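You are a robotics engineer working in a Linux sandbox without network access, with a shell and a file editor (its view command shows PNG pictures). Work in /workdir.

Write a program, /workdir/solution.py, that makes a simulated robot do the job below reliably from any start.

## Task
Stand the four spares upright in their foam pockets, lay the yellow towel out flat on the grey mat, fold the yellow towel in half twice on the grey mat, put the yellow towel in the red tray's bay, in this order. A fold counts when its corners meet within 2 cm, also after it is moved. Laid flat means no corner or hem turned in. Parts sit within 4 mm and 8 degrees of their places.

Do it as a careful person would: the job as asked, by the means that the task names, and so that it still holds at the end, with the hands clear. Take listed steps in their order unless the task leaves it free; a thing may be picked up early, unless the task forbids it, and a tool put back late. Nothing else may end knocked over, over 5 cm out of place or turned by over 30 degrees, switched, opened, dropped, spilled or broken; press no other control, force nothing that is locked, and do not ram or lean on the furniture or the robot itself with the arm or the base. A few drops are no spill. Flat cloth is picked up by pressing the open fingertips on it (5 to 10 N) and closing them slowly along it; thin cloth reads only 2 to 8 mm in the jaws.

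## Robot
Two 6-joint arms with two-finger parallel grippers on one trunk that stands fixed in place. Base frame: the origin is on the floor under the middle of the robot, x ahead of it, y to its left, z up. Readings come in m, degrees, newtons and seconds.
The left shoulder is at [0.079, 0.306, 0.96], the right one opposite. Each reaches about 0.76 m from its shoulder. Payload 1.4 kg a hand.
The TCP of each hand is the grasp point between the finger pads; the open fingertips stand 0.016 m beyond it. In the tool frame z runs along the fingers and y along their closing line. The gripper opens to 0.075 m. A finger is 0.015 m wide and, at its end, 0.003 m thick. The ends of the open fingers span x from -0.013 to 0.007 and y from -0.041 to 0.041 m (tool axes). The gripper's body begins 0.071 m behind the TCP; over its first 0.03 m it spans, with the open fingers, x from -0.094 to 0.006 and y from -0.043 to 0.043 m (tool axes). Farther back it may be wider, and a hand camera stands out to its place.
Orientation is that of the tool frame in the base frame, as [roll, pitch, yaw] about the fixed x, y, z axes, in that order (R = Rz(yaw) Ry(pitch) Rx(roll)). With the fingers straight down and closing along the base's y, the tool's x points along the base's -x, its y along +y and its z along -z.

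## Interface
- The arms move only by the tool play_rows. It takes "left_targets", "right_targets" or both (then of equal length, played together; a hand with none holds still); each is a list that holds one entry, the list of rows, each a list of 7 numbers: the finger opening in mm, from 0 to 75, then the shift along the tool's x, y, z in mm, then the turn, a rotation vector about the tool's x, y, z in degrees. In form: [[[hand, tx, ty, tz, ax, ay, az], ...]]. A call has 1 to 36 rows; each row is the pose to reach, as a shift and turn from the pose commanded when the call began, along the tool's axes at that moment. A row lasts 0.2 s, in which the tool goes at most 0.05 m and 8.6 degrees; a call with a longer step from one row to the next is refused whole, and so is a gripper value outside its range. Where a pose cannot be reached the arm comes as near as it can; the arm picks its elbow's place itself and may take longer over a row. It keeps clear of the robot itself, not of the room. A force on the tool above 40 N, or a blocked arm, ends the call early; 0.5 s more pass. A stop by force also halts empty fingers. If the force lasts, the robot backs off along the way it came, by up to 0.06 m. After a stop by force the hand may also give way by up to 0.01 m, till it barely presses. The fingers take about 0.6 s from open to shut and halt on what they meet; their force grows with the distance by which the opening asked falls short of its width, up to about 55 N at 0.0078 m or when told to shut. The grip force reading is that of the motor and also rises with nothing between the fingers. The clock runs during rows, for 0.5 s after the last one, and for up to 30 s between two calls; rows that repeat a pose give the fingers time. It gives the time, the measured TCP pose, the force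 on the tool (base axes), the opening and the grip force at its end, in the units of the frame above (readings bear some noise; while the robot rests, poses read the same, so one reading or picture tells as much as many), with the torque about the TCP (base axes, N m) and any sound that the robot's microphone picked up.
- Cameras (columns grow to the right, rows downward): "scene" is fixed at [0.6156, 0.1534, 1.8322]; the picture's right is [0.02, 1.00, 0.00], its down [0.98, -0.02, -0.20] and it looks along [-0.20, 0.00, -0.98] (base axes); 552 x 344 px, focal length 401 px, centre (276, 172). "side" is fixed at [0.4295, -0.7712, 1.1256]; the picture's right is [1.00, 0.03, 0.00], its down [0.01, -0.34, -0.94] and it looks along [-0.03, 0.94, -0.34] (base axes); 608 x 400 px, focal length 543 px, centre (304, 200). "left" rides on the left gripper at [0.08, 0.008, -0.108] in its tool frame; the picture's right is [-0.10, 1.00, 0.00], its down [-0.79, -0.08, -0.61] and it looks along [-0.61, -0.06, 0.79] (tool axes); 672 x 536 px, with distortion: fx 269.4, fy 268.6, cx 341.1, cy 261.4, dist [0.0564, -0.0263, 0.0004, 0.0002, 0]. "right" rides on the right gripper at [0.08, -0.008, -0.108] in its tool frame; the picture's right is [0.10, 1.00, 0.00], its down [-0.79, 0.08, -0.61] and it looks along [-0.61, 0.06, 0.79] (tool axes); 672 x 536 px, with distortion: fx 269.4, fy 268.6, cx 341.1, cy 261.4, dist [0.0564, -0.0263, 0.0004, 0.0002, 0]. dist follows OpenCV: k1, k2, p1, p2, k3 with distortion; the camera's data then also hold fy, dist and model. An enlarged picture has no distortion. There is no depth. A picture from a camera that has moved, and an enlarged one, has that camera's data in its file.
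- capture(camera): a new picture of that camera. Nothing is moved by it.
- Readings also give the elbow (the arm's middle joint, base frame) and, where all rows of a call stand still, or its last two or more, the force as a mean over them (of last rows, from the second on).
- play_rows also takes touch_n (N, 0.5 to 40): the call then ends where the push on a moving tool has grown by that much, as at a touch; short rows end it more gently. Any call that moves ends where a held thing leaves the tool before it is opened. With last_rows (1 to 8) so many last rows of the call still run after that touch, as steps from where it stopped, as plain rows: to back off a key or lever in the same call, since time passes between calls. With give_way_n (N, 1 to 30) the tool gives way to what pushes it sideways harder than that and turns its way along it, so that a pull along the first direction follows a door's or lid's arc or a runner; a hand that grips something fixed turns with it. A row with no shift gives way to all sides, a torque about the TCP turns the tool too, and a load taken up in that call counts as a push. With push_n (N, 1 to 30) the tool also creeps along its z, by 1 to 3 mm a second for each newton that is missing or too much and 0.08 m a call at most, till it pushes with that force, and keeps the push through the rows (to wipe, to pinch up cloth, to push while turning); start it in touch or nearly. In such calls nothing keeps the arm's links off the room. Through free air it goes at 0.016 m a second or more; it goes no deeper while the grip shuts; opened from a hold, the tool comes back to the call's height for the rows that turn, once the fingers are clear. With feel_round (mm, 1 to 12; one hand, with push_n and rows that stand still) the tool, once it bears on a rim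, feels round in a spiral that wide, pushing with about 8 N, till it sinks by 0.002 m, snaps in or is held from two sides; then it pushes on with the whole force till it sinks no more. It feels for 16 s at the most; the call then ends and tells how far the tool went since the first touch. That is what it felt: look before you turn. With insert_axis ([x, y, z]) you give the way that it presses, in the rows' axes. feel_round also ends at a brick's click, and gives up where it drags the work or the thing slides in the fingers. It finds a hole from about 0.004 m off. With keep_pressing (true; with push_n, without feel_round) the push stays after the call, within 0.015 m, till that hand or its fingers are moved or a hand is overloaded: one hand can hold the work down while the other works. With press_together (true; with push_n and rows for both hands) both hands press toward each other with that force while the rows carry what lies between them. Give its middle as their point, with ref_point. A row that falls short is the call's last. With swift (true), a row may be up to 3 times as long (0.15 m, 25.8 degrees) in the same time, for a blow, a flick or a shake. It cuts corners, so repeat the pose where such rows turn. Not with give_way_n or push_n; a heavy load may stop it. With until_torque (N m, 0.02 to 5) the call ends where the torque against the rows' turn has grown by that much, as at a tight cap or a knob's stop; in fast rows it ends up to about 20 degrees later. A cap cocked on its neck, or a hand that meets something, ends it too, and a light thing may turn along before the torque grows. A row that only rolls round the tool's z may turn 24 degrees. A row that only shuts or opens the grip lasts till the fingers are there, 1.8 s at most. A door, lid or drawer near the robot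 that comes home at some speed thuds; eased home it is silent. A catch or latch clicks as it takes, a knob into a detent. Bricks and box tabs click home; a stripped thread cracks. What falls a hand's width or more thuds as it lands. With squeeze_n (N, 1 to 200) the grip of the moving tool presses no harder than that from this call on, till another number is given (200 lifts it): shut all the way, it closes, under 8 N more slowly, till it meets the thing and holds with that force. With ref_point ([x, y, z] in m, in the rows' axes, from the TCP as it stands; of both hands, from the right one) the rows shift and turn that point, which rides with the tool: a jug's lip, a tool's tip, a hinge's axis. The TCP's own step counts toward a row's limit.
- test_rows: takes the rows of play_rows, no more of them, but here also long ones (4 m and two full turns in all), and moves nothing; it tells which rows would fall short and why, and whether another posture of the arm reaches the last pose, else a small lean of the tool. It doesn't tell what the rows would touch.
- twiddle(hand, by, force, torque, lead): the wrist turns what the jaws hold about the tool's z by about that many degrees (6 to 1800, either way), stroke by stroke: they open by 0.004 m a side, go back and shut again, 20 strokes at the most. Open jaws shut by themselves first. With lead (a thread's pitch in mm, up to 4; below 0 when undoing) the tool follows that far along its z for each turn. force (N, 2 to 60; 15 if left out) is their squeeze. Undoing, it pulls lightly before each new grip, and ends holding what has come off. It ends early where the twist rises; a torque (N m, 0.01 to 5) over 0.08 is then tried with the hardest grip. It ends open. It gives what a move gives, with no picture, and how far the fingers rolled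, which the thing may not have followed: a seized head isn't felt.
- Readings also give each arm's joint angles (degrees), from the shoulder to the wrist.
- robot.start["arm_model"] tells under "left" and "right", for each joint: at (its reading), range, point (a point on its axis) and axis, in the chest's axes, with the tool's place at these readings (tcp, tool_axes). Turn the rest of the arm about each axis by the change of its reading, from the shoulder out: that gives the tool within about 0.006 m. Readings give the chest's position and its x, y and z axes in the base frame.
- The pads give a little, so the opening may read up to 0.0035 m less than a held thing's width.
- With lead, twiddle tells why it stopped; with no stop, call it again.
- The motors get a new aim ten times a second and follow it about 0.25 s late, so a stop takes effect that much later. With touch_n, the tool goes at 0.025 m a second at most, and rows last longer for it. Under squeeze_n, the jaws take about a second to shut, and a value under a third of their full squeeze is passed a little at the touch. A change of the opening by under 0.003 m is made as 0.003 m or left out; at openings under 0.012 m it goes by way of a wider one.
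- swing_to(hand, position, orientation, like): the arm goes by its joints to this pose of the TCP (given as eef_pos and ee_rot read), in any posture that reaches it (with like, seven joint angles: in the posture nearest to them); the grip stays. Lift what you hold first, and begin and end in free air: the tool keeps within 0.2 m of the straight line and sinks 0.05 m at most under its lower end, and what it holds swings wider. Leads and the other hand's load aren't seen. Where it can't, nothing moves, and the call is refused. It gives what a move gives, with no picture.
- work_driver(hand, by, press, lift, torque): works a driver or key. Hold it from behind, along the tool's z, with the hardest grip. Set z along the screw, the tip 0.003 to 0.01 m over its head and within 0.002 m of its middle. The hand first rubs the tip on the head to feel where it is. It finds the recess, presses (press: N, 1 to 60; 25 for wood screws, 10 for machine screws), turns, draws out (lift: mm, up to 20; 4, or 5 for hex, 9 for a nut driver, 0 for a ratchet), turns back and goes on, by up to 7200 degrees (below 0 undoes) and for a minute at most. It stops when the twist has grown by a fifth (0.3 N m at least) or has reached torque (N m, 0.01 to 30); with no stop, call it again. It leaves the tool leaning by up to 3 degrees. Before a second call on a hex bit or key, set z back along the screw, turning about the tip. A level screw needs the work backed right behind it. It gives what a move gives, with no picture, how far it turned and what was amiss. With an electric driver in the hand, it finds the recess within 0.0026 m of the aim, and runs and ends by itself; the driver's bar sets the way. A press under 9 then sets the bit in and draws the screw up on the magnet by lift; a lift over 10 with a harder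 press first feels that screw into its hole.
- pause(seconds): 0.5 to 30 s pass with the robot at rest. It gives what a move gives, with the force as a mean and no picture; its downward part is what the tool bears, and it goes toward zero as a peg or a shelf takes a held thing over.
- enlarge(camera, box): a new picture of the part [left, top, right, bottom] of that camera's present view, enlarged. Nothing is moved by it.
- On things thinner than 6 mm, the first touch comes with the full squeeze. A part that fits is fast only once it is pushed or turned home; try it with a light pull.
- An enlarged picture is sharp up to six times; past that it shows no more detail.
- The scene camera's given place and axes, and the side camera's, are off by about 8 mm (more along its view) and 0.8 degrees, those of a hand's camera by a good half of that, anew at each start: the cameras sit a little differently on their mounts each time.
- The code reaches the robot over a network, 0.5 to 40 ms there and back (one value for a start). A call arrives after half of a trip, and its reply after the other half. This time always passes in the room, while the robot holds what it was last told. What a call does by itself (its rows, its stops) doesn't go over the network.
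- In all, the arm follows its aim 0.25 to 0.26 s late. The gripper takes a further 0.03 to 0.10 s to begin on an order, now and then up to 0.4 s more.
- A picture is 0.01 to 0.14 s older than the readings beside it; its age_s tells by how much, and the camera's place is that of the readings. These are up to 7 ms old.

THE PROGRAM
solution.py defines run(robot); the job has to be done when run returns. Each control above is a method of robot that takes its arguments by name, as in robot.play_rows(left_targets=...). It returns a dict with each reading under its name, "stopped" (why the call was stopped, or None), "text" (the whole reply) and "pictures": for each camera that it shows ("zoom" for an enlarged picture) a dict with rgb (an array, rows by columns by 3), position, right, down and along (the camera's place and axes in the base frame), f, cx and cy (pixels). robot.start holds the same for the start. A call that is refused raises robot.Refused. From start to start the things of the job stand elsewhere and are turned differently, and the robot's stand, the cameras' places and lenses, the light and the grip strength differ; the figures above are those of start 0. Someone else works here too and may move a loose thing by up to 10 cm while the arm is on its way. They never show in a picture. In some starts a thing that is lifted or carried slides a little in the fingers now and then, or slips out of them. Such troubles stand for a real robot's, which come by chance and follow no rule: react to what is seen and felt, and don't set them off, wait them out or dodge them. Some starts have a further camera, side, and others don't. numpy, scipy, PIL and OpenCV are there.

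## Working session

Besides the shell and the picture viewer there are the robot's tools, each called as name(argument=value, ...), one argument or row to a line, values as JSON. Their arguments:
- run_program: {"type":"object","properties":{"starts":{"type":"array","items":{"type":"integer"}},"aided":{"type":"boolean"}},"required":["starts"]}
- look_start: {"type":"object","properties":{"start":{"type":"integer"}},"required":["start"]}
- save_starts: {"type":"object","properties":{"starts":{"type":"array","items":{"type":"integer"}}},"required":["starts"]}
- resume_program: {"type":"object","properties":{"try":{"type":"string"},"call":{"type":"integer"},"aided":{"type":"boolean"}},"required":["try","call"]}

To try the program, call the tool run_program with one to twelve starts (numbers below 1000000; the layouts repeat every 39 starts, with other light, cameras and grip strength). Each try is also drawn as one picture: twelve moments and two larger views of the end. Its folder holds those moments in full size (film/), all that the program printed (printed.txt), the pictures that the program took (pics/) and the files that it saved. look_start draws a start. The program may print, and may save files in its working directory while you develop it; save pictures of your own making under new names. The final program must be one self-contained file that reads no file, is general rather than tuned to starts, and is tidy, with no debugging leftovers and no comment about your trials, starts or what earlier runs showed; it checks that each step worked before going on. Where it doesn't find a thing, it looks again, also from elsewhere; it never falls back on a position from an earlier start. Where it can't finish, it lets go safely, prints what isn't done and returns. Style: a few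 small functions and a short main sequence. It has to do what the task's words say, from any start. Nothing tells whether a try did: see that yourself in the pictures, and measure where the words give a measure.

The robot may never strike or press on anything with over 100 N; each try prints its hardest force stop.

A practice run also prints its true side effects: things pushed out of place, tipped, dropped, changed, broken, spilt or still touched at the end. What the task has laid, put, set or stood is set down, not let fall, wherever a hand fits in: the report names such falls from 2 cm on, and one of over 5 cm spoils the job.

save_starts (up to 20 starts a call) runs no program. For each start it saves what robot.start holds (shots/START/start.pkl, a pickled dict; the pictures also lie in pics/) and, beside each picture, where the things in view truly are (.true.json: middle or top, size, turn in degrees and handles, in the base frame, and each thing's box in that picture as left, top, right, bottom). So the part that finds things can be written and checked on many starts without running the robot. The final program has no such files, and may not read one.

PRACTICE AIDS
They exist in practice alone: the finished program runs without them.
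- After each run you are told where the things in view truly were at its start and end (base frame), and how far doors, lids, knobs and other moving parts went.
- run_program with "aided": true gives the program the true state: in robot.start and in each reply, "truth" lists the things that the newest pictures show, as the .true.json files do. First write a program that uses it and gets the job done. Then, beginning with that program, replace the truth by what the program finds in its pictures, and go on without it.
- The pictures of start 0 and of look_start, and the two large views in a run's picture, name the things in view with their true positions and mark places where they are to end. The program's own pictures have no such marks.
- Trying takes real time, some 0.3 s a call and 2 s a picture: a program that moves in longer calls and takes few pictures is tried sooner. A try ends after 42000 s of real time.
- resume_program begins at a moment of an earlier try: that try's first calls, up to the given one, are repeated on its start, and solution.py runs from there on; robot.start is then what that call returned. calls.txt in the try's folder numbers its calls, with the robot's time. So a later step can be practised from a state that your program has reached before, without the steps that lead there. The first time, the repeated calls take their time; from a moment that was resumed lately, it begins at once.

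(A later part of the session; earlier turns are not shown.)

```bash
cd /workdir; cat src/i_cloth.py src/k_folds.py src/l_main.py; cat dev/aid.py
```

```text
# ---------------------------------------------------------------- taking cloth

INSET = 0.014  # how far from a corner its hem is pinched


def leaning(R, toward, lean):
    """A hand that is turned so that its fingers point this much more toward a level direction."""
    return turn(np.cross(toward, Z) * lean) @ R


class Pinch:
    """A way to take a hem: one finger on the mat outside it, the other pressing on the cloth, tab beyond it.

    The hand's camera is to point to the side of camera if it can. In a steady pinch the hand follows the
    closing, so that the pressing finger keeps its place and shifts no layer of the cloth; with scoop it also
    leans over by up to that much, so that the other finger stays on the mat and gets under all the layers."""

    def __init__(self, rig, hand, hem, inward, camera=None, layers=1, tab=0.024, steady=False, scoop=0.0, cost=0.0):
        arm, gap = rig.arm[hand], P["gap"] if steady else 0.011
        self.hand, self.tab, self.steady, self.scoop, self.cost = hand, tab, steady, scoop, np.inf
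        self.inward, self.thickness = unit(at_height(inward, 0)), layers * LAYER + P["loose"] * (layers > 1)
        self.hem = at_height(hem, rig.terrain.at(hem + 0.01 * self.inward))
        camera, ways = arm.base - self.hem if camera is None else camera, []
        for closing in (self.inward, -self.inward):
            wrong_side = hand_down(closing)[:, 0] @ camera < 0
            for pitch, lean in itertools.product(np.arange(-5, 6) * 0.14, (0, 0.1, 0.2, -0.1)):
                price = cost + abs(pitch) + (lean if scoop and lean > 0 else 3 * abs(lean)) + wrong_side
                ways.append((price, closing, pitch, lean + np.arctan2(self.thickness, tab + gap)))
        for price, self.closing, self.pitch, self.lean in sorted(ways, key=first):
            self.opening = (tab + gap) / np.cos(self.lean)
            pose = self.pose()
            room = rig.terrain.gaps(placed(pose, hand_points(round(self.opening, 3))), 0.002).min()
            if room > -0.006 and arm.reaches(pose) and arm.reaches((pose[0] + 0.02 * (self.inward + Z), pose[1]), 0.06):
                self.cost = price
                break

    def pose(self, width=1.0):
        """The hand's pose when the fingers have closed to this width."""
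        width = np.clip(width, 0.006, self.opening) if self.steady else self.opening
        lean = np.clip(np.arcsin(min(1, self.thickness / width)), self.lean, max(self.lean, self.scoop))
        up = max(np.sin(lean) * width / 2, self.thickness - np.sin(lean) * width / 2) + abs(np.sin(self.pitch)) * 0.008
        return (self.hem + self.inward * (self.tab - np.cos(lean) * width / 2) + up * Z,
                leaning(hand_down(self.closing, self.pitch), self.inward, lean))

    def check(self, view):
        """Makes sure by the hand's view that the towel is still there; a steady pinch takes its hem from it."""
        steps = np.arange(-0.025, 0.025, 0.0005)
        yellow = view.classes_at(view.project(self.hem + LAYER * Z + np.outer(steps, self.inward))) == YELLOW
        note("   hem", round(steps[yellow.argmax()] * 1000, 1), yellow.mean().round(2))  #dbg
        if not yellow.any() or self.steady and yellow.all():
            raise Trouble("the towel is not where it was seen")
        if self.steady and abs(steps[yellow.argmax()]) < 0.012:
            self.hem = self.hem + steps[yellow.argmax()] * self.inward


def hem_pinch(rig, hand, corner, edge, **options):
    """The pinch of one of a corner's edges, close to the corner."""
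    inward = corner.inward - edge * (corner.inward @ edge)
    return Pinch(rig, hand, corner.point + INSET * edge, inward, **options)


def corner_pinch(rig, hand, corner):
    """The easiest way for this hand to take the corner."""
    ways = [Pinch(rig, hand, corner.point, corner.inward, tab=0.03)]
    if ways[0].cost > 0.3:
        ways += [hem_pinch(rig, hand, corner, edge, cost=0.15) for edge in corner.edges]
    return min(ways, key=lambda pinch: pinch.cost)


def holds_cloth(arm):
    return arm.opening == 0 and arm.width > 0.0009


def check_hold(rig, hands):
    if not all(holds_cloth(rig.arm[hand]) for hand in hands):
        raise Trouble("the towel is not in the fingers")


def close_on_cloth(rig, pinches):
    """Presses the open fingers down and closes them slowly."""
    steps = int((max(pinch.opening for pinch in pinches) - 0.014) / 0.004) + 1
    press = np.r_[0.5, 0.85, 0.9, 0.9, np.linspace(0.9, 1.1, steps + 4)][:, None] * -P["press"] * Z
    paths, openings = {}, {}
    for pinch in pinches:
        arm = rig.arm[pinch.hand]
        lower = min(0, (arm.pose[0] - pinch.pose()[0])[2]) - 0.0015
        widths = np.r_[[pinch.opening] * 4, np.linspace(pinch.opening, 0.014, steps + 1), 0, 0, 0]
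        paths[pinch.hand] = [arm.true.solve(raised(pinch.pose(w), lower), arm.q, arm.true.safe) for w in widths]
        openings[pinch.hand] = widths
    rig.play(paths, openings, {hand: press for hand in paths})
    rig.grip(list(paths), 0.0, squeeze_n=200)


def take(rig, *pinches):
    """Carries out pinches and lifts the cloth a little."""
    if any(pinch.cost == np.inf for pinch in pinches):
        raise Trouble("the towel's hem cannot be reached")

    def above(height):
        return {pinch.hand: raised(pinch.pose(), height) for pinch in pinches}

    for pinch in pinches:
        rig.arm[pinch.hand].opening = pinch.opening
        note("pinch", pinch.hand, rel(rig, pinch.hem), pinch.inward, round(pinch.cost, 2), pinch.steady, pinch.tab, "pitch", round(np.degrees(pinch.pitch)), "lean", round(np.degrees(pinch.lean)))  #dbg
    rig.travel(above(0.06), squeeze_n=200)
    for pinch in pinches:
        pinch.check(rig.look(pinch.hand))
    rig.move(above(0.025), step=0.025)
    rig.settle(above(0.025), 0.006, 1)
    if any(norm(rig.arm[hand].pose[0] - goal[0]) > 0.02 for hand, goal in above(0.025).items()):
        raise Trouble("the hand did not get to the towel's hem")
    rig.move(above(0.0), step=0.007)
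    if LOOKS and pinches[0].steady: [rig.look(p.hand) for p in pinches]  #dbg
    close_on_cloth(rig, pinches)
    if LOOKS and pinches[0].steady: [rig.look(p.hand) for p in pinches]; glance(rig, "closed")  #dbg
    rig.move({p.hand: (rig.arm[p.hand].pose[0] + 0.03 * Z + 0.012 * p.inward, p.pose(0)[1]) for p in pinches}, 0.015)
    if not all(holds_cloth(rig.arm[pinch.hand]) for pinch in pinches):
        rig.move(above(0.012), step=0.015)
        let_go(rig, {pinch.hand: -pinch.inward for pinch in pinches})
        raise Trouble("the pinch missed the towel")


def carry(rig, ways, step=0.03):
    if rig.move(ways, step):
        check_hold(rig, ways)
        raise Trouble("a move with the towel was stopped")
    check_hold(rig, ways)


def let_go(rig, outward):
    """Opens the hands a little and takes them up and outward, so that the ends that they held lie down."""
    rig.grip(list(outward), max(rig.arm[hand].width for hand in outward) + 0.013)
    ways = {}
    for hand, direction in outward.items():
        p, R = rig.arm[hand].pose[0], rig.arm[hand].aim[1]
        back = unit(Z + max(0.0, direction @ R[:, 2] / R[2, 2]) * direction)
        ways[hand] = [(p + out * direction + up * back, R) for out, up in ((0.008, 0.014), (0.02, 0.035), (0.02, 0.06))]
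    rig.move(ways, step=0.015)


def put_down(rig):
    """Lowers whatever part of the towel is still held onto the middle of the mat, and lets go."""
    holding = [hand for hand in HANDS if holds_cloth(rig.arm[hand])]
    for hand in holding[:1]:
        rig.grip([OTHER[hand]], 0.03)
        rig.park([OTHER[hand]])
        (p, R), middle = rig.arm[hand].pose, work_centre(rig) - 0.03 * X
        rig.move({hand: [(at_height(p, max(p[2], TABLE + 0.3)), R), (middle - 0.08 * SIDE[hand] * Y + 0.42 * Z, R),
                         (middle + 0.12 * SIDE[hand] * Y + 0.025 * Z, R)]})
        let_go(rig, {hand: SIDE[hand] * Y})


def work_centre(rig):
    """Where the towel is to lie: on the mat, between the tray and the board, as near the robot as there is room."""
    bench = rig.bench
    near = max(0.30, bench.mat.corners()[:, 0].min() + 0.02)
    right, left = bench.tray.corners()[:, 1].max(), bench.board.corners()[:, 1].min()
    y = max((right + left) / 2, min(right + 0.045 + TOWEL_SIZE[1] / 2, left - 0.012 - TOWEL_SIZE[1] / 2))
    return np.array([near + TOWEL_SIZE[0] / 2, y, TABLE])


def see_towel(rig, free=HANDS):
    """Parks the free hands and finds the towel's outline, in a view that holds all of it."""
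    rig.park(free)
    outline = Outline(rig.overview(work_centre(rig) - 0.03 * X, 0.27))
    if not outline.view.holds(outline.view.project(outline.points), 3).all():
        outline = Outline(rig.overview(Outline(rig.overview(work_centre(rig), 0.5)).box().centre, 0.27))
    report(rig, outline)  #dbg
    return outline


# ---------------------------------------------------------------- folding and stowing

def lay_over(rig, goals, across, layers):
    """Carries the held cloth across in an arch and lets go of it at the goals, which follow the hem beneath.

    The fingers come to point back along the cloth, so that its hem is not bent up."""
    ways, ends, reach, lean = {}, {}, P["reach%d" % layers], P["lean%d" % layers]
    for hand, (b, R, _) in goals.items():
        a = b - max(reach, (b - rig.arm[hand].pose[0]) @ across) * across
        arch = [(a + (b - a) * along + reach * up * Z, leaning(R, -across, lean * min(1, 1.4 * along)))
                for along, up in P["arch%d" % layers]]
        ways[hand] = [pose for pose in arch if (pose[0] - rig.arm[hand].pose[0]) @ across > 0]
    carry(rig, ways, step=0.025)
    glance(rig, "arched")  #dbg
    for hand, (b, R, hem) in goals.items():
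        seen = Outline(rig.look(hand), TABLE + layers * LAYER).points
        seen = seen[np.abs(np.cross(seen - b, across)[:, 2]) < 0.04]
        shift = (seen @ across).max(initial=-np.inf) - hem @ across
        note("   beneath", hand, round(shift * 1000, 1))  #dbg
        ends[hand] = b + (shift if abs(shift) < 0.025 else 0) * across + P["end%d" % layers] * Z, leaning(R, -across, lean)
    carry(rig, ends, step=0.01)
    rig.settle(ends, 0.004, 1)
    if LOOKS: [rig.look(hand) for hand in ends]; glance(rig, "placed"); note("   lean", [np.degrees(np.arcsin(-rig.arm[h].pose[1][:, 2] @ across)).round() for h in ends])  #dbg
    let_go(rig, {hand: across for hand in ends})
    glance(rig, "let go")  #dbg


def fold_away(rig, outline):
    """Lifts the near long side, draws the towel toward the robot, and lays that side on the far one."""
    ahead, left, _ = outline.box().axes.T
    near = {hand: outline.tip(SIDE[hand] * left - ahead) for hand in HANDS}
    pinches = [Pinch(rig, hand, outline.nearest(near[hand] - INSET * SIDE[hand] * left), ahead, SIDE[hand] * left,
                     tab=P["tab1"], steady=True) for hand in HANDS]
    take(rig, *pinches)
    span = norm(rig.arm["left"].pose[0] - rig.arm["right"].pose[0])
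    drawn = np.array([max(0.24, rig.bench.mat.corners()[:, 0].min() - 0.045), work_centre(rig)[1], TABLE + 0.14])
    turns = {pinch.hand: hand_down(X * np.sign(pinch.closing[0])) for pinch in pinches}
    carry(rig, {hand: [(drawn + [out, SIDE[hand] * span / 2, 0], turns[hand]) for out in (0.07, 0)] for hand in HANDS},
          step=0.025)
    outline, goals = Outline(rig.overview(work_centre(rig) - 0.08 * X, 0.24)), {}
    glance(rig, "drawn")  #dbg
    ends = {hand: outline.tip(SIDE[hand] * Y + 1.5 * X) for hand in HANDS}
    if abs(norm(ends["left"] - ends["right"]) - TOWEL_SIZE[1] - 0.006) > 0.02:
        raise Trouble("the towel's far corners are not in view")
    left = unit(ends["left"] - ends["right"])
    ahead, middle = np.cross(left, Z), at_height((ends["left"] + ends["right"]) / 2, TABLE)
    for hand in HANDS:
        goal = middle + SIDE[hand] * (span / 2 + 0.002) * left - P["short1"] * ahead
        goals[hand] = goal, turn(Z * bearing(ahead)) @ turns[hand], ends[hand]
        note("FOLD", hand, "start", rel(rig, near[hand]), "end", rel(rig, ends[hand]), "b", rel(rig, goal), "w", rig.arm[hand].width)  #dbg
    lay_over(rig, goals, ahead, 1)


def fold_across(rig, outline):
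    """Folds the right end of the strip onto the left one."""
    ahead, left, _ = outline.box().axes.T
    start, end = outline.tip(ahead - left), outline.tip(ahead + left)
    pinch = Pinch(rig, "left", outline.nearest(start - P["inset2"] * ahead), left, layers=2, tab=P["tab2"], steady=True)
    take(rig, pinch)
    hem = outline.nearest(end - P["inset2"] * ahead)
    goal = at_height(hem, TABLE) - P["short2"] * left + P["aside2"] * ahead
    note("FOLD left start", rel(rig, start), "end", rel(rig, end), "b", rel(rig, goal), "w", rig.arm["left"].width)  #dbg
    lay_over(rig, {"left": (goal, hand_down(pinch.closing), hem)}, left, 2)


def corner_hold(box):
    """The pose in which the open fingers rest on the folded towel, in line with its loose corner, in its frame."""
    diagonal = unit([*box.size, 0])
    return np.r_[box.size / 2, 4 * LAYER] - (P["pat"] + 0.0375) * diagonal, hand_down(-diagonal)


def turn_bundle(rig, outline):
    """Presses on the folded towel and slides it round, so that the right hand reaches its loose corners."""
    arm, box, bench = rig.arm["left"], outline.box(), rig.bench
    goal = Rect([max(0.27, bench.mat.corners()[:, 0].min() + 0.015) + BUNDLE[1] / 2,
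                 bench.tray.corners()[:, 1].max() + 0.04 + BUNDLE[0] / 2, TABLE], bench.bay.yaw + np.pi / 2, BUNDLE)
    way = [compose((at_height(box.centre + (goal.centre - box.centre) * shift, TABLE - 0.002),
                    turn(Z * (box.yaw + (goal.yaw - box.yaw) * twist))), corner_hold(box))
           for shift, twist in ((0, 0), (0.25, 0), (0.5, 0.4), (0.75, 0.8), (1, 1))]
    way = [(p, turn(Z * np.pi) @ R) for p, R in way]
    arm.opening = 0.075
    rig.travel({"left": raised(way[0], 0.045)})
    rig.move({"left": way[0]}, step=0.012)
    glance(rig, "pressed")  #dbg
    rig.move({"left": way[1:]}, step=0.018, forces={"left": -P["patn"] * Z})
    if LOOKS: rig.look("left"); glance(rig, "slid")  #dbg
    rig.lift(["left"], 0.05, step=0.02)


def stow(rig, outline, bay=None):
    """Pinches up a ridge of the folded towel at its loose corners, and lays the towel in the bay."""
    arm, box, bay = rig.arm["right"], outline.box(), bay or rig.bench.bay
    box = Rect(at_height(box.centre, TABLE), box.yaw + np.pi / 2, box.size[::-1])
    p, R = compose(box.pose, corner_hold(box))
    R = max((R, turn(Z * np.pi) @ R), key=lambda R: R[:, 0] @ (arm.base - p))
    inward = unit(at_height(box.centre - p, 0))
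    grasp = next((p, hand_down(R[:, 1], pitch)) for pitch in np.arange(8) * 0.07 if arm.reaches((p, hand_down(R[:, 1], pitch))))
    arm.opening = 0.075
    rig.travel({"right": raised(grasp, 0.05)})
    rig.look("right")
    rig.move({"right": grasp}, step=0.012)
    q = arm.true.solve(raised(grasp, -0.002), arm.q, arm.true.safe)
    for widths in ([0.075] * 3 + list(np.linspace(0.075, 0.055, 6)), np.linspace(0.051, 0.035, 5), list(np.linspace(0.031, 0.015, 5)) + [0] * 3):
        rig.play({"right": [q] * len(widths)}, {"right": widths}, {"right": -P["press3"] * Z})
        if LOOKS: rig.look("right"); glance(rig, "closing")  #dbg
    rig.grip(["right"], 0.0, squeeze_n=200)
    note("STOW w", arm.width, np.degrees(tilt(-grasp[1][:, 2])))  #dbg
    length = norm(box.size) - P["pat"] - 0.0375 - 0.01

    def pose(place, back, up, spin=np.eye(3)):
        return place + (spin @ inward * back + up * Z) * length, spin @ R

    spin = turn(Z * (bay.yaw + np.pi / 2 - box.yaw))
    goal = bay.point(P["goal3"], 0, 4 * LAYER) + spin @ (at_height(p - box.centre, 0) + 0.028 * inward)
    carry(rig, {"right": [pose(p, *point) for point in P["lifting"]]}, step=0.025)
    if LOOKS: rig.look("right"); glance(rig, "lifted")  #dbg
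    carry(rig, {"right": pose(goal, P["laying"][0][0], P["lifting"][-1][1], spin)}, step=0.025)
    if LOOKS: rig.look("right"); glance(rig, "hanging")  #dbg
    carry(rig, {"right": [pose(goal, *point, spin) for point in P["laying"]]}, step=0.02)
    if LOOKS: rig.look("right"); glance(rig, "placed")  #dbg
    widths = np.r_[0, 0, 0, np.linspace(arm.width, 0.075, 13), 0.075]
    path = [arm.true.solve((goal - max(0, w - arm.width) / 2 * spin @ inward - 0.002 * Z, spin @ R), arm.q, arm.true.safe) for w in widths]
    rig.play({"right": path}, {"right": widths}, {"right": -P["press4"] * Z})
    if LOOKS: rig.look("right"); glance(rig, "opened")  #dbg
    rig.lift(["right"], 0.06, step=0.02)
    if LOOKS: rig.look("right"); glance(rig, "left")  #dbg


# ---------------------------------------------------------------- the job

STRIP, BUNDLE = (0.141, 0.381), (0.144, 0.194)


def is_folded(outline, size):
    """Whether the towel shows as a full rectangle of this size; a layer that lies askew makes it larger."""
    box = outline.box()
    excess = np.sort(box.size) - size
    note("folded?", (excess * 1000).round(1), round(outline.area / np.prod(box.size), 3))  #dbg
    return excess.min() > -P["under"] and excess.max() < P["excess"] and outline.area > P["fill"] * np.prod(box.size)


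def next_step(rig, outline, last):
    """The step that the towel needs as it lies after the last one, or None if it is done."""
    if last is stow and is_folded(outline, BUNDLE) and rig.bench.bay.outside(outline.points).max() < 0.004:
        return None
    if rig.bench.mat.outside(outline.points).max() < 0.003:
        if last in (fold_across, stow) and is_folded(outline, BUNDLE):
            return stow
        if last in (fold_away, fold_across) and is_folded(outline, STRIP):
            return fold_across
        if lies_flat(rig, outline):
            return fold_away
    return spread_towel


def map_for_cloth(rig):
    wide = rig.overview(rig.bench.mat.centre, 0.5)
    rig.bench.follow(wide)
    rig.terrain = Terrain(rig.bench, rig.spares).including(rig.spares)
    rig.terrain.heap_up(wide, NAVY, 0.14)


def put_towel_away(rig):
    """Spreads, folds and stows the towel, and starts over where a look shows that a step has failed."""
    steps = [None]
    for _ in range(30):
        try:
            outline = see_towel(rig)
            map_for_cloth(rig)
            step = next_step(rig, outline, steps[-1])
            if step is None:
                return True
            if rig.t > LIMIT or step.__name__ == P.get("until"): return outline  #dbg
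            steps.append(spread_towel if steps[-3:] == [step] * 3 else step)
            note("STEP", steps[-1].__name__, rig.t)  #dbg
            steps[-1](rig, outline)
        except Trouble as trouble:
            print("Trying again:", trouble)
            note("TROUBLE", rig.t, trouble)  #dbg
            put_down(rig)
    return False
LOOKS=True
def which(robot):
    import glob,json
    p=robot.start['pictures']; f=p.get('scene',p.get('zoom'))['position']
    for d in glob.glob('/workdir/shots/*/pics/000_scene.json'):
        if np.allclose(json.load(open(d))['position'],f,atol=1e-4): return int(d.split('/')[3])
def to_bench(rig,P):
    M=np.array(rig.truth['grey mat']['top']); return rig.bench.mat.centre+(np.array(P)-M)@rig.bench.mat.axes.T
def report(rig,o):
    b=o.box(); s=f"box {(b.size*1000).round()} at {((b.centre-rig.bench.mat.centre)[:2]*1000).round()} yaw {np.degrees(b.yaw):.1f} area {o.area/np.prod(TOWEL_SIZE):.3f}"
    t=getattr(rig,'truth',{}).get('yellow towel')
    if t:
        C=to_bench(rig,t['own_corners']); s+=f" TRUE {np.round((C-rig.bench.mat.centre)*1000).astype(int).tolist()} open {t['lies_open']} d01,12,23,30,02,13={[round(1000*norm((C[i]-C[j])[:2])) for i,j in ((0,1),(1,2),(2,3),(3,0),(0,2),(1,3))]}"
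    note('TOWEL',rig.kept,rig.t,s)
def rel(rig,p): return np.round((p-rig.bench.mat.centre)*1000).astype(int).tolist()
def glance(rig,tag):
    rig.call('enlarge',camera='scene',box=[0,0,*rig.scene['rgb'].shape[1::-1]])
    t=getattr(rig,'truth',{}).get('yellow towel')
    if t: note('GLANCE',tag,rig.t,rel(rig,to_bench(rig,t['own_corners'])),{h:(rel(rig,a.pose[0]),a.width) for h,a in rig.arm.items() if a.opening==0})
def true_part(rig,name):
    t=rig.truth[name]; return to_bench(rig,t['centre']),t
LIMIT=600; TRIALS=4; MIN_TRIALS=1; RNG=np.random.default_rng(); P=dict(gap=.007,press=7.0,loose=.0025,tab1=.018,short1=.012,reach1=.235,arch1=((.2,.5),(.5,.48),(.78,.3),(.93,.15)),lean1=.5,end1=.011,
  inset2=.018,tab2=.027,short2=.012,aside2=0.0,reach2=.33,arch2=((.2,.3),(.5,.5),(.75,.38),(.93,.14)),lean2=.95,end2=.019,
  press3=8.0,press4=4.0,goal3=0.0,lifting=((.2,.4),(.5,.85),(.6,1.45)),laying=((1.0,1.15),(.88,.95),(.5,.62),(.1,.24),(0,.1),(0,.02)),pat=.024,patn=4.0,under=.012,excess=.022,fill=.86)
TN={'crimp box':'crimp box','flux jar':'flux jar','solder reel':'small solder reel','capacitor':'white run capacitor'}
def tell(rig,tag,spare=None):
    for s in [spare] if spare else rig.spares:
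        t=getattr(rig,'truth',{}).get(TN[s.name]); line=f"{tag} {s.name} t={rig.t} "
        if s.pose: line+=f"at {s.pose[0].round(3)} tilt {np.degrees(tilt(s.pose[1][:,2])):.1f} seat {((s.pose[0]-s.seat(rig.bench.foam.pose)[0])*1000).round(1)} {s.seated}"
        else: line+='NOT FOUND'
        if t and 'grey mat' in rig.truth:
            c=to_bench(rig,t['centre']); line+=f" | true tilt {t['tilt']} foot {t['foot_top_z'][0]}"
            line+=f" err {((s.pose[0]+s.pose[1][:,2]*(.003 if s.name=='capacitor' else 0)-c)*1000).round(1)}" if s.pose else f" at {c}"
        note('SPARE',line)
def trial_report(move,foam,toe,way,before,n):
    s,a=move.spare,move.arm; off,R=compose(inverse(s.seat(foam)),s.pose); w=move.target[1]@unit(toe); t=getattr(move.rig,'truth',{}).get(TN[s.name],{})
    note('TRIAL',s.name.split()[-1],'ok' if s.is_sunk(foam) else 'BAD',f"true {t.get('foot_top_z',[0])[0]} {t.get('tilt')} sq {s.squeeze} dirtool {np.degrees(bearing(a.pose[1].T@w)):.0f} dirout {np.degrees((bearing(w)-bearing(a.pose[0]-a.base)+np.pi)%(2*np.pi)-np.pi):.0f} n {n} dz {1000*(a.pose[0]-way[-1][0])[2]:.1f} off {(off*1000).round(1)} tilt {np.degrees(tilt(R[:,2])):.1f} yaw {np.degrees(np.arcsin(R[0,1])):.1f} slip {np.degrees(norm(angle_of(before[1].T@move.grasp[1])[:2])):.1f}")
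def revive(robot,run,n):
    """A rig for a resumed try, from the n-th kept view of that run."""
    k=pickle.load(open(glob.glob(f'/workdir/runs/{run}/v{n:03d}_*.pkl')[0],'rb')); now=robot.start; r=copy.copy(robot)
    class R:
        start=pickle.load(open(f"/workdir/shots/{run.split('start')[1]}/start.pkl",'rb'))
        def __getattr__(s,name): return getattr(robot,name)
    rig=Rig(R()); B=rig.bench=Bench.__new__(Bench); B.eye=k['bench']['eye']; rig.kept=n; rig.truth=k['truth']; rig.t=k['t']
    for name in ('mat','tray','board'): setattr(B,name,Rect(*k['bench'][name]))
    v=View(rig.scene,B.eye); B.grey=v.find_grey(B.mat.centre,0.42)
    for h,a in rig.arm.items():
        a.error=k['arms'][h]['error']; a.true=Chain(a.start,h,a.error[:12]); a.doubt=spread([.005]*6,[.002]*3,[.002]*3,[.0005]*3,[.002]*3)
    rig.call('pause',seconds=0.5)
    for h,a in rig.arm.items():
        p,Rm=a.command=raised(a.reading,0.005); a.opening=a.width
        rig.call('swing_to',hand=h,position=(p-FINGERTIP*Rm[:,2]).tolist(),like=a.angles,orientation=Rotation.from_matrix(Rm).as_euler('xyz',degrees=True).tolist()); a.aim=a.pose; a.q_seen=a.q
    rig.terrain=Terrain(B,rig.spares); return rig
```

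```bash
cd /workdir; cat src/j_towel.py
```

```text
# ---------------------------------------------------------------- spreading the towel

DIAGONAL = norm(TOWEL_SIZE)


def take_any_corner(rig, outline):
    """Takes the crisp corner that juts out most and has not just been missed; returns the hand."""
    tried = rig.missed
    for corner in sorted(outline.corners()[:8], key=lambda c: c.flaw + 20 * outline.bulk(c.point)):
        if all(norm(corner.point - point) > 0.02 for point in tried):
            pinch = min((corner_pinch(rig, hand, corner) for hand in HANDS), key=lambda way: way.cost)
            if pinch.cost < np.inf:
                tried.append(corner.point)
                take(rig, pinch)
                tried.clear()
                return pinch.hand
    tried.clear()
    raise Trouble("no corner of the towel can be reached")


def take_second_corner(rig, holder, choose, outline=None):
    """While one hand holds the towel, the other takes the corner that choose finds; tells whether it did."""
    for _ in range(2):
        corner = choose(outline or see_towel(rig, [OTHER[holder]]))
        pinch, outline = corner and corner_pinch(rig, OTHER[holder], corner), None
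        if not pinch or pinch.cost == np.inf:
            break
        try:
            take(rig, pinch)
            return True
        except Trouble as trouble:
            note("TROUBLE", trouble)  #dbg
            check_hold(rig, [holder])
    note("TROUBLE no second corner")  #dbg
    return False


def take_lowest_corner(rig, holder):
    """Hangs the towel from one hand, trails its lowest corner on the mat, and takes that with the other."""
    arm, way = rig.arm[holder], unit([0.22, 0.26 * SIDE[holder], 0])
    start = work_centre(rig) - 0.09 * X - 0.14 * SIDE[holder] * Y
    start[1] += SIDE[holder] * max(0.0, norm((start - arm.base)[:2]) - 0.62) * 1.2
    R = hand_down(way * SIDE[holder])

    def lowest(outline):
        return min(outline.corners(), key=lambda corner: corner.point @ way + 0.015 * min(corner.flaw, 4))

    rig.park([OTHER[holder]])
    for length in (DIAGONAL, 0.37):
        rise = [(at_height(arm.pose[0], max(arm.pose[0][2], TABLE + 0.15)), arm.aim[1]),
                (at_height(work_centre(rig), TABLE + 0.35), R), (start + (length + 0.015) * Z, R)]
        carry(rig, {holder: rise}, step=0.04)
        trail = ((0.08, 0.04), (0.2, 0.13), (0.36, 0.31))
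        carry(rig, {holder: [(start + ahead * way + (length - down) * Z, R) for ahead, down in trail]})
        outline = see_towel(rig, [])
        note("trail", round(length, 2), round((arm.pose[0] - lowest(outline).point) @ way, 3), round(lowest(outline).flaw, 1))  #dbg
        if (arm.pose[0] - lowest(outline).point) @ way > 0.24:
            break
    return take_second_corner(rig, holder, lowest, outline)


def long_hem(outline, end):
    """The corner whose long hem runs to this end of the towel's diagonal, with that hem's exposure."""
    found = []
    for corner in outline.corners():
        line = at_height(end - corner.point, 0)
        edge = max(corner.edges, key=lambda e: e @ line)
        if corner.flaw < 3.5 and 0.26 < norm(line) < 0.41 and edge @ unit(line) > 0.86 and line[0] > 0.07:
            found.append((outline.exposure(corner, edge), corner))
    note("hems", end, [(round(float(s), 2), c.point[:2].round(3).tolist()) for s, c in found])  #dbg
    return max(found, key=first, default=(0.7, None))


def take_upper_flap(rig, line):
    """Lays down the towel that hangs by its diagonal, and changes one grip for the corner of the upper flap.

    Returns the hand that kept its grip, and whether the other has the corner."""
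    line.lay(0.2, 0.055, lean=0.35)
    outline = see_towel(rig, [])
    holder = max(HANDS, key=lambda hand: long_hem(outline, rig.arm[hand].pose[0])[0])
    rig.grip([OTHER[holder]], 0.03)
    return holder, take_second_corner(rig, holder, lambda seen: long_hem(seen, rig.arm[holder].pose[0])[1])


def take_long_side(rig, outline):
    """Takes both ends of a long side if the towel lies nearly open; tells whether it did."""
    corners, pairs = outline.corners() if outline.area > 0.65 * np.prod(TOWEL_SIZE) else [], []
    for a, b in itertools.permutations(corners, 2):
        line = a.point - b.point
        if line[1] > 0.15 and -0.07 < norm(line) - TOWEL_SIZE[1] < 0.02:
            along = {"left": max(a.edges, key=lambda e: -e @ line), "right": max(b.edges, key=lambda e: e @ line)}
            if min(-along["left"] @ unit(line), along["right"] @ unit(line)) > 0.88:
                pinches = [hem_pinch(rig, hand, corner, along[hand], camera=-along[hand])
                           for hand, corner in zip(HANDS, (a, b))]
                pairs.append((a.flaw + b.flaw + 3 * sum(pinch.cost for pinch in pinches), pinches))
    cost, pinches = min(pairs, key=first, default=(np.inf, None))
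    if cost < 12:
        take(rig, *pinches)
    return cost < 12


class Line:
    """The towel hanging from both hands, pulled taut between them."""

    def __init__(self, rig):
        self.rig, self.centre = rig, work_centre(rig) - TOWEL_SIZE[0] / 2 * X
        line = rig.arm["left"].pose[0] - rig.arm["right"].pose[0]
        square = turn(Z * (np.pi / 2 - bearing(line)))
        closings = {hand: unit(at_height(square @ rig.arm[hand].aim[1][:, 1], 0)) for hand in HANDS}
        self.turns = {hand: hand_down(c[0] * X if abs(c[0]) > 0.42 else c) for hand, c in closings.items()}
        self.span, top = max(0.22, norm(line) - 0.02), TOWEL_SIZE[0] + 0.02
        rising = {hand: (at_height(arm.pose[0], max(arm.pose[0][2], TABLE + 0.12)), arm.aim[1])
                  for hand, arm in rig.arm.items()}
        carry(rig, {hand: [rising[hand], self.pose(hand, -0.02, top)] for hand in HANDS})
        while self.span < DIAGONAL and self.gap() > self.span - 0.011:
            self.span += 0.022
            carry(rig, {hand: self.pose(hand, -0.02, top) for hand in HANDS})
        note("stretch", round(self.span, 3), round(self.gap(), 3), [np.degrees(bearing(R[:, 1])).round() for R in self.turns.values()])  #dbg
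        self.span = self.gap() - 0.003

    def gap(self):
        return norm(self.rig.arm["left"].pose[0] - self.rig.arm["right"].pose[0])

    def pose(self, hand, ahead, height, lean=0.0):
        place = self.centre + [ahead, SIDE[hand] * self.span / 2, height]
        return place, turn(-SIDE[hand] * lean * X) @ self.turns[hand]

    def lay(self, depth, end_height, lean=0.0):
        """Draws the hands away from the robot and down, so that cloth of this depth settles behind them."""
        way = [(-0.05, depth + 0.02), (0.01, depth - 0.015), (0.55 * depth, 0.48 * depth),
               (depth - 0.02, 0.022 + end_height, lean), (depth, end_height, lean)]
        carry(self.rig, {hand: [self.pose(hand, *point) for point in way] for hand in HANDS})


def find_long_side(rig, holder):
    """From a hold anywhere on the towel, works on until the hands hold a long side; returns its line."""
    misses = 0
    for _ in range(6):
        taken = take_lowest_corner(rig, holder)
        line = taken and Line(rig)
        if taken and line.span > 0.39:
            holder, taken = take_upper_flap(rig, line)
            line = taken and Line(rig)
            if taken and 0.29 < line.span < 0.385:
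                return line
        if not taken:
            misses += 1
            if misses == 2:
                break
        elif 0.325 < line.span < 0.385:
            return line
        else:
            rig.grip([holder], 0.03)
            holder = OTHER[holder]
    raise Trouble("no long side of the towel was found")


def spread_towel(rig, outline):
    """Hangs the towel up by a long side and lays it out on the mat."""
    line = Line(rig) if take_long_side(rig, outline) else find_long_side(rig, take_any_corner(rig, outline))
    line.lay(TOWEL_SIZE[0] - 0.02, 0.008)
    let_go(rig, {hand: X for hand in HANDS})


def lies_flat(rig, outline):
    """Whether the towel shows as its full rectangle, with four crisp corners and square to the robot."""
    box, corners = outline.box(), outline.corners()[:4]
    missing = max(min(norm(corner.point - point) for corner in corners) for point in box.corners())
    note("flat?", box.size, round(np.degrees(box.yaw), 1), round(outline.area / np.prod(TOWEL_SIZE), 3), round(missing, 4), [round(float(c.flaw), 1) for c in corners], rig.bench.mat.outside(outline.points).max().round(4), box.centre - work_centre(rig))  #dbg
    return (outline.area > 0.985 * np.prod(TOWEL_SIZE) and missing < 0.017 and corners[-1].flaw < 1.7
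            and abs(box.yaw) < 0.14 and np.abs(box.size - TOWEL_SIZE - 0.006).max() < 0.014)
```

resume_program(
  try="018_start16",
  call=107,
  aided=true,
)

```text
start 16: the program ran to its end; ended at 255 s after 80 calls; force stops 0; side effects: none; picture: runs/021_start16/film.png
truly, at the start (base frame, m): small solder reel middle [0.497, 0.517, 0.761], turned -17.0 degrees; flux jar middle [0.349, 0.554, 0.757], turned 129.0 degrees; crimp box middle [0.318, 0.459, 0.76], turned -91.0 degrees; white run capacitor middle [0.551, 0.46, 0.772], turned -41.0 degrees; yellow towel middle [0.376, 0.171, 0.758], its own corners [[0.392, 0.258, 0.738], [0.449, 0.165, 0.739], [0.412, 0.021, 0.738], [0.428, 0.234, 0.765]], 26% lying open; grey mat top [0.44, 0.185, 0.735], turned -90.0 degrees; red tray's bay top [0.457, -0.145, 0.739], turned -90.0 degrees; red call-out tray middle [0.415, -0.145, 0.75], turned -90.0 degrees; narrow spares board middle [0.394, 0.477, 0.739], turned -88.0 degrees
truly, at the end (base frame, m): small solder reel middle [0.497, 0.517, 0.761], turned -17.0 degrees; flux jar middle [0.349, 0.554, 0.757], turned 129.0 degrees; crimp box middle [0.318, 0.459, 0.76], turned -91.0 degrees; white run capacitor middle [0.551, 0.46, 0.772], turned -41.0 degrees; yellow towel middle [0.509, -0.16, 0.756], its own corners [[0.407, -0.079, 0.742], [0.432, -0.146, 0.742], [0.546, -0.065, 0.748], [0.557, -0.058, 0.749]], 33% lying open; grey mat top [0.44, 0.185, 0.735], turned -90.0 degrees; red tray's bay top [0.457, -0.145, 0.739], turned -90.0 degrees; red call-out tray middle [0.415, -0.145, 0.75], turned -90.0 degrees; narrow spares board middle [0.394, 0.477, 0.739], turned -88.0 degrees; insulating tape middle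 [0.65, -0.54, 0.969], turned 0.0 degrees
```

```bash
cd /workdir; grep -v "^   look" runs/021_start16/log.txt | cut -c1-260 | tail -90; ls runs/021_start16
```

```text
   view 50 zoom
   find capacitor [0.5383 0.4755 0.7685] [(1, 1.77), (1, 1.74), (1, 1.72), (90, 0.37), (90, -0.26), (69, 0.13), (107, -0.31), (179, 1.09)]
SPARE survey crimp box t=165.6 at [0.304 0.474 0.761] tilt 1.2 seat [ 34.2 636.2   4.1] False | true tilt 0 foot 0.744 err [0.3 1.2 1.1]
SPARE survey flux jar t=165.6 at [0.335 0.572 0.755] tilt 17.0 seat [ 65.5 676.3  -2.3] False | true tilt 17 foot 0.732 err [ 0.8  4.2 -1.6]
SPARE survey solder reel t=165.6 at [0.483 0.531 0.763] tilt 1.6 seat [213.8 582.    5.5] False | true tilt 0 foot 0.744 err [ 0.5 -0.   2.5]
SPARE survey capacitor t=165.6 at [0.539 0.476 0.767] tilt 0.7 seat [268.8 692.9   0.9] False | true tilt 0 foot 0.744 err [ 2.3  1.6 -2.1]
   view 51 zoom
TOWEL 51 165.6 box [142. 385.] at [-57.  22.] yaw -0.4 area 0.509 TRUE [[12, -170, 6], [9, -165, 12], [-1, 209, 9], [15, 206, 8]] open 0.53 d01,12,23,30,02,13=[6, 374, 16, 376, 379, 371]
   view 52 zoom
STEP fold_across 165.6
pinch left [-8, -170, 0] [0.0077 1.     0.    ] 0.14 True 0.027 pitch 8 lean 14
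   t=174.2 left p=[0.4196 0.037  0.8033] e=[ 0.3 -1.8  3. ] r=[-0.3 -0.1 -0.3] tilt=16 F=[-5.3  3.9 -0.1] w=0.0348 g=0.1 dq=[ 0.1 -0.2 -0.4  0.2 -0.1 -0.2]
   view 53 left
   hem 0.0 0.5
   t=175.6 left p=[0.4206 0.0395 0.7653] e=[ 1.3  0.7 -0.1] r=[-0.  -0.3  0.3] tilt=16 F=[0.1 0.8 1.6] w=0.0348 g=0.0 dq=[-0.1 -0.1  0.2 -0.2  0.1  0.2]
   t=177.4 left p=[0.4189 0.0395 0.742 ] e=[-0.4  0.7  1.7] r=[-0.1 -0.   0. ] tilt=16 F=[0.6 0.3 3.9] w=0.0348 g=0.1 dq=[-0.1 -0.6  0.9 -0.3 -0.1 -0.1]
   view 54 left
   t=180.8 left p=[0.4216 0.0381 0.7466] e=[  2.2 -14.8   4.2] r=[-2.8 -1.1 -0.1] tilt=15 F=[ 4.  -5.4  7.5] w=0.0067 g=11.2 dq=[ 0.6 -0.8  0.1 -1.7 -1.5  0.6]
   grip 181.6 [(0.0067, 11.4)] None
   view 55 left
GLANCE closed 181.6 [[16, -163, 12], [9, -164, 26], [4, 200, 9], [17, 198, 7]] {'left': ([-6, -161, 12], 0.0067)}
   t=183.4 left p=[0.4235 0.0498 0.781 ] e=[ 1.9 -0.1  4.3] r=[-0.3 -0.2 -0.4] tilt=16 F=[-2.2  0.7 -1.6] w=0.0056 g=6.1 dq=[-0.1 -0.4 -0.3  0.2 -0.1 -0.5]
FOLD left start [10, -169, 3] end [13, 207, 3] b [-4, 198, 0] w 0.0056
   t=188.2 left p=[0.4242 0.3752 0.7814] e=[1.5 2.2 0.2] r=[ 0.6 -0.1 -0.2] tilt=52 F=[-4.4 -4.1  1.6] w=0.0037 g=57.5 dq=[ 0.   0.2 -0.9  0.2  0.5  0.1]
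GLANCE arched 188.2 [[17, 177, 46], [13, 187, 52], [4, 200, 9], [17, 198, 7]] {'left': ([-3, 176, 46], 0.0037)}
   view 56 left
   beneath left -8.5
   t=189.9 left p=[0.4259 0.3886 0.7577] e=[ 3.1 -0.3  3.7] r=[ 0.3 -0.   0.1] tilt=52 F=[-4.9 -3.3  3. ] w=0.0037 g=56.9 dq=[ 0.2 -0.1 -0.9  0.4  0.1  0.6]
   t=190.7 left p=[0.4236 0.3879 0.7576] e=[ 0.8 -0.9  3.6] r=[-0.3 -0.1  0.2] tilt=52 F=[ 2.  -0.2  1.6] w=0.0037 g=56.9 dq=[ 0.  -0.5  0.2  0.2 -0.3  0.1]
   view 57 left
GLANCE placed 190.7 [[17, 190, 22], [13, 200, 28], [3, 202, 9], [16, 200, 6]] {'left': ([-3, 189, 22], 0.0037)}
   lean [np.float64(52.0)]
   grip 191.7 [(0.0166, 0.1)] None
   t=194.1 left p=[0.4251 0.456  0.7903] e=[ 0.1  0.2 -2.2] r=[-0.2 -0.3  0. ] tilt=47 F=[-0.1 -0.1 -1.8] w=0.0166 g=0.3 dq=[-0.1  0.3  0.  -0.2 -0.3 -0.3]
GLANCE let go 194.1 [[16, 192, 19], [13, 207, 14], [4, 206, 9], [16, 204, 6]] {}
   t=198.7 left p=[0.1116 0.513  0.9849] e=[-0.9 -0.6  4.9] r=[ 1.  -0.3 -0.2] tilt=1 F=[1.2 1.6 1.9] w=0.0166 g=0.1 dq=[-0.1 -1.1 -0.2  0.3  0.1 -0.2]
   view 58 zoom
TOWEL 58 198.7 box [144. 194.] at [-53. 113.] yaw 0.9 area 0.264 TRUE [[16, 192, 19], [13, 207, 14], [4, 206, 9], [16, 204, 6]] open 0.25 d01,12,23,30,02,13=[15, 9, 12, 12, 18, 4]
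   view 59 zoom
STEP turn_bundle 198.7
   t=204.3 left p=[0.406  0.361  0.7887] e=[-2.9  0.2 -1.3] r=[-0.3  0.5 -0.1] tilt=1 F=[-0.6 -1.1  1.3] w=0.0751 g=0.0 dq=[-0.2  0.1  0.3  0.2 -0.3 -0.3]
   t=206.1 left p=[0.4054 0.3622 0.7512] e=[-3.5  1.4  6.2] r=[0.1 0.8 0. ] tilt=1 F=[-1.8 -0.2  4.9] w=0.0751 g=0.1 dq=[-0.1 -0.7 -0.2  1.7  0.2 -0.1]
GLANCE pressed 206.1 [[16, 193, 11], [12, 207, 12], [4, 206, 5], [16, 204, 2]] {}
   t=210.9 left p=[0.3259 0.14   0.7498] e=[6.9 8.4 4.8] r=[ 1.4 -1.8 -0.3] tilt=2 F=[3.2 3.3 7. ] w=0.0747 g=0.0 dq=[-0.7 -1.3  0.3 -0.1  2.  -1. ]
   view 60 left
GLANCE slid 210.9 [[-135, -16, 10], [-150, -20, 11], [-149, -27, 4], [-145, -16, 2]] {}
   t=212.5 left p=[0.3272 0.1401 0.8026] e=[ 2.6 -2.7  3.1] r=[-0.4 -0.5  0. ] tilt=1 F=[-0.3 -0.3 -2.2] w=0.0751 g=0.0 dq=[ 0.2 -0.3 -0.4  0.1 -0.1  0.2]
   t=217.1 left p=[0.1108 0.5137 0.9843] e=[-1.7  0.1  4.3] r=[ 0.8  0.2 -0. ] tilt=1 F=[ 1.7 -0.3 -1.6] w=0.0751 g=0.1 dq=[-0.1 -0.7 -0.4  0.5  0.4 -0.1]
   view 61 zoom
TOWEL 61 217.1 box [191. 141.] at [-55. -85.] yaw -1.0 area 0.254 TRUE [[-136, -14, 19], [-151, -18, 14], [-149, -26, 9], [-144, -15, 6]] open 0.27 d01,12,23,30,02,13=[16, 8, 12, 8, 18, 8]
   view 62 zoom
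STEP stow 217.1
   t=222.3 right p=[0.3264 0.1522 0.8013] e=[-0.2  3.   4.3] r=[ 0.6 -0.4  0.1] tilt=9 F=[-2.4 -4.  -0.3] w=0.0751 g=0.0 dq=[ 0.2 -0.5  0.1 -0.3  0.1  0.1]
   view 63 right
   t=224.3 right p=[0.3242 0.1461 0.7502] e=[-2.3 -3.1  3.2] r=[-0.8  0.5  0.7] tilt=7 F=[1.1 0.  4.9] w=0.0751 g=0.0 dq=[ 0.1  0.1 -0.9  1.7 -0.  -0.6]
STOP stopped in row 9 (right hand): the held thing left the tool; the commanded pose is now the measured one
   t=227.3 right p=[0.3236 0.1464 0.7486] e=[-2.9 -2.7  3.6] r=[-0.8  0.3 -0.2] tilt=7 F=[-1.5 -1.4  4.9] w=0.0548 g=2.1 dq=[ 0.2 -0.3 -0.1  1.2  0.2  0.3]
   view 64 right
GLANCE closing 227.3 [[-120, -15, 10], [-134, -19, 10], [-134, -27, 4], [-128, -17, 2]] {}
   t=229.3 right p=[0.3266 0.1442 0.7452] e=[-2.7 -2.9 -0.3] r=[-0.6  0.9 -0. ] tilt=7 F=[-0.3  1.8 12.6] w=0.0352 g=3.7 dq=[-0.1  0.3 -0.5  1.2 -0.4 -0. ]
   view 65 right
GLANCE closing 229.3 [[-112, -23, 9], [-126, -27, 9], [-126, -34, 4], [-120, -24, 2]] {}
   t=231.6 right p=[0.3281 0.1441 0.7475] e=[-0.9 -3.4  1.6] r=[-0.3  0.3  0.1] tilt=8 F=[-0.4 -0.8  9.4] w=0.0089 g=51.3 dq=[-0.1 -0.9  1.4 -0.1 -0.1 -0.2]
   view 66 right
GLANCE closing 231.6 [[-104, -35, 11], [-118, -34, 13], [-121, -39, 8], [-118, -27, 3]] {'right': ([-98, -54, 14], 0.0089)}
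   grip 232.4 [(0.0089, 51.5)] None
STOW w 0.0089 8.021409131831547
   t=236.0 right p=[0.4044 0.0909 0.9871] e=[-1.2  2.2 -0.3] r=[ 0.2  0.1 -0.2] tilt=24 F=[-1.9 -1.2 -2.6] w=0.0085 g=49.4 dq=[ 0.2  0.4 -0.6  0.2 -0.   0.5]
   view 67 right
GLANCE lifted 236.0 [[-31, -88, 242], [-31, -92, 217], [-115, -11, 9], [-111, 2, 8]] {'right': ([-26, -105, 250], 0.0085)}
   t=239.9 right p=[ 0.5548 -0.2097  0.9861] e=[-1.2  2.  -5.3] r=[ 0.7  0.6 -0.4] tilt=19 F=[-6.  -0.9 -3.5] w=0.0081 g=48.0 dq=[-0.  -0.5  2.  -1.1 -0.6  0.7]
   view 68 right
GLANCE hanging 239.9 [[118, -391, 241], [120, -401, 218], [112, -253, 13], [124, -245, 13]] {'right': ([127, -402, 253], 0.0081)}
   t=244.6 right p=[ 0.421  -0.116   0.7519] e=[-0.9 -1.6 -2.4] r=[-0.3  0.2  0.2] tilt=0 F=[ 0.4 -0.7  3.1] w=0.0078 g=46.3 dq=[-0.1  0.3  0.1 -0.1  0.1 -0.2]
   view 69 right
GLANCE placed 244.6 [[-11, -303, 7], [-5, -332, 6], [108, -249, 13], [120, -242, 13]] {'right': ([-4, -315, 18], 0.0078)}
   t=248.7 right p=[ 0.4029 -0.0964  0.747 ] e=[ 8.2 -1.7 -2. ] r=[-0.4 -1.4 -0.4] tilt=1 F=[4.1 1.4 3.3] w=0.0751 g=0.1 dq=[-0.4  0.5 -0.6 -1.   1.1  0. ]
   view 70 right
GLANCE opened 248.7 [[-28, -272, 7], [-2, -331, 5], [107, -249, 13], [118, -242, 14]] {}
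   t=250.3 right p=[ 0.4033 -0.0948  0.8052] e=[ 0.2  2.6 -0.8] r=[ 0.2 -0.1 -0. ] tilt=0 F=[-0.6 -0.3 -2. ] w=0.0751 g=0.0 dq=[ 0.2  0.1 -0.1 -0.3 -0.1  0.2]
   view 71 right
GLANCE left 250.3 [[-31, -264, 7], [-6, -331, 7], [107, -249, 13], [118, -242, 14]] {}
   t=254.6 right p=[ 0.272  -0.3555  0.9836] e=[-0.6  1.2  3.6] r=[-0.4 -1.1  0.1] tilt=1 F=[ 0.5  0.5 -0.5] w=0.0751 g=0.1 dq=[ 0.2 -1.3  0.2 -0.1  0.   0.2]
   view 72 zoom
   view 73 zoom
   view 74 zoom
TOWEL 74 254.6 box [249. 198.] at [  69. -334.] yaw -17.8 area 0.336 TRUE [[-31, -264, 7], [-6, -331, 7], [107, -249, 13], [118, -242, 14]] open 0.33 d01,12,23,30,02,13=[72, 140, 13, 151, 140, 153]
folded? [53.8 54.7] 0.696
STOW outside 0.047224504107780535
END 254.6 Wed Dec 30 22:56:35 2026
calls.txt
film
film.png
log.txt
pics
printed.txt
solution.py
v041_zoom.pkl
v042_zoom.pkl
v043_zoom.pkl
v044_zoom.pkl
v045_zoom.pkl
v046_zoom.pkl
v047_zoom.pkl
v048_zoom.pkl
v049_zoom.pkl
v050_zoom.pkl
v051_zoom.pkl
v052_zoom.pkl
v053_left.pkl
v054_left.pkl
v055_left.pkl
v056_left.pkl
v057_left.pkl
v058_zoom.pkl
v059_zoom.pkl
v060_left.pkl
v061_zoom.pkl
v062_zoom.pkl
v063_right.pkl
v064_right.pkl
v065_right.pkl
v066_right.pkl
v067_right.pkl
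v068_right.pkl
v069_right.pkl
v070_right.pkl
v071_right.pkl
v072_zoom.pkl
v073_zoom.pkl
v074_zoom.pkl
```

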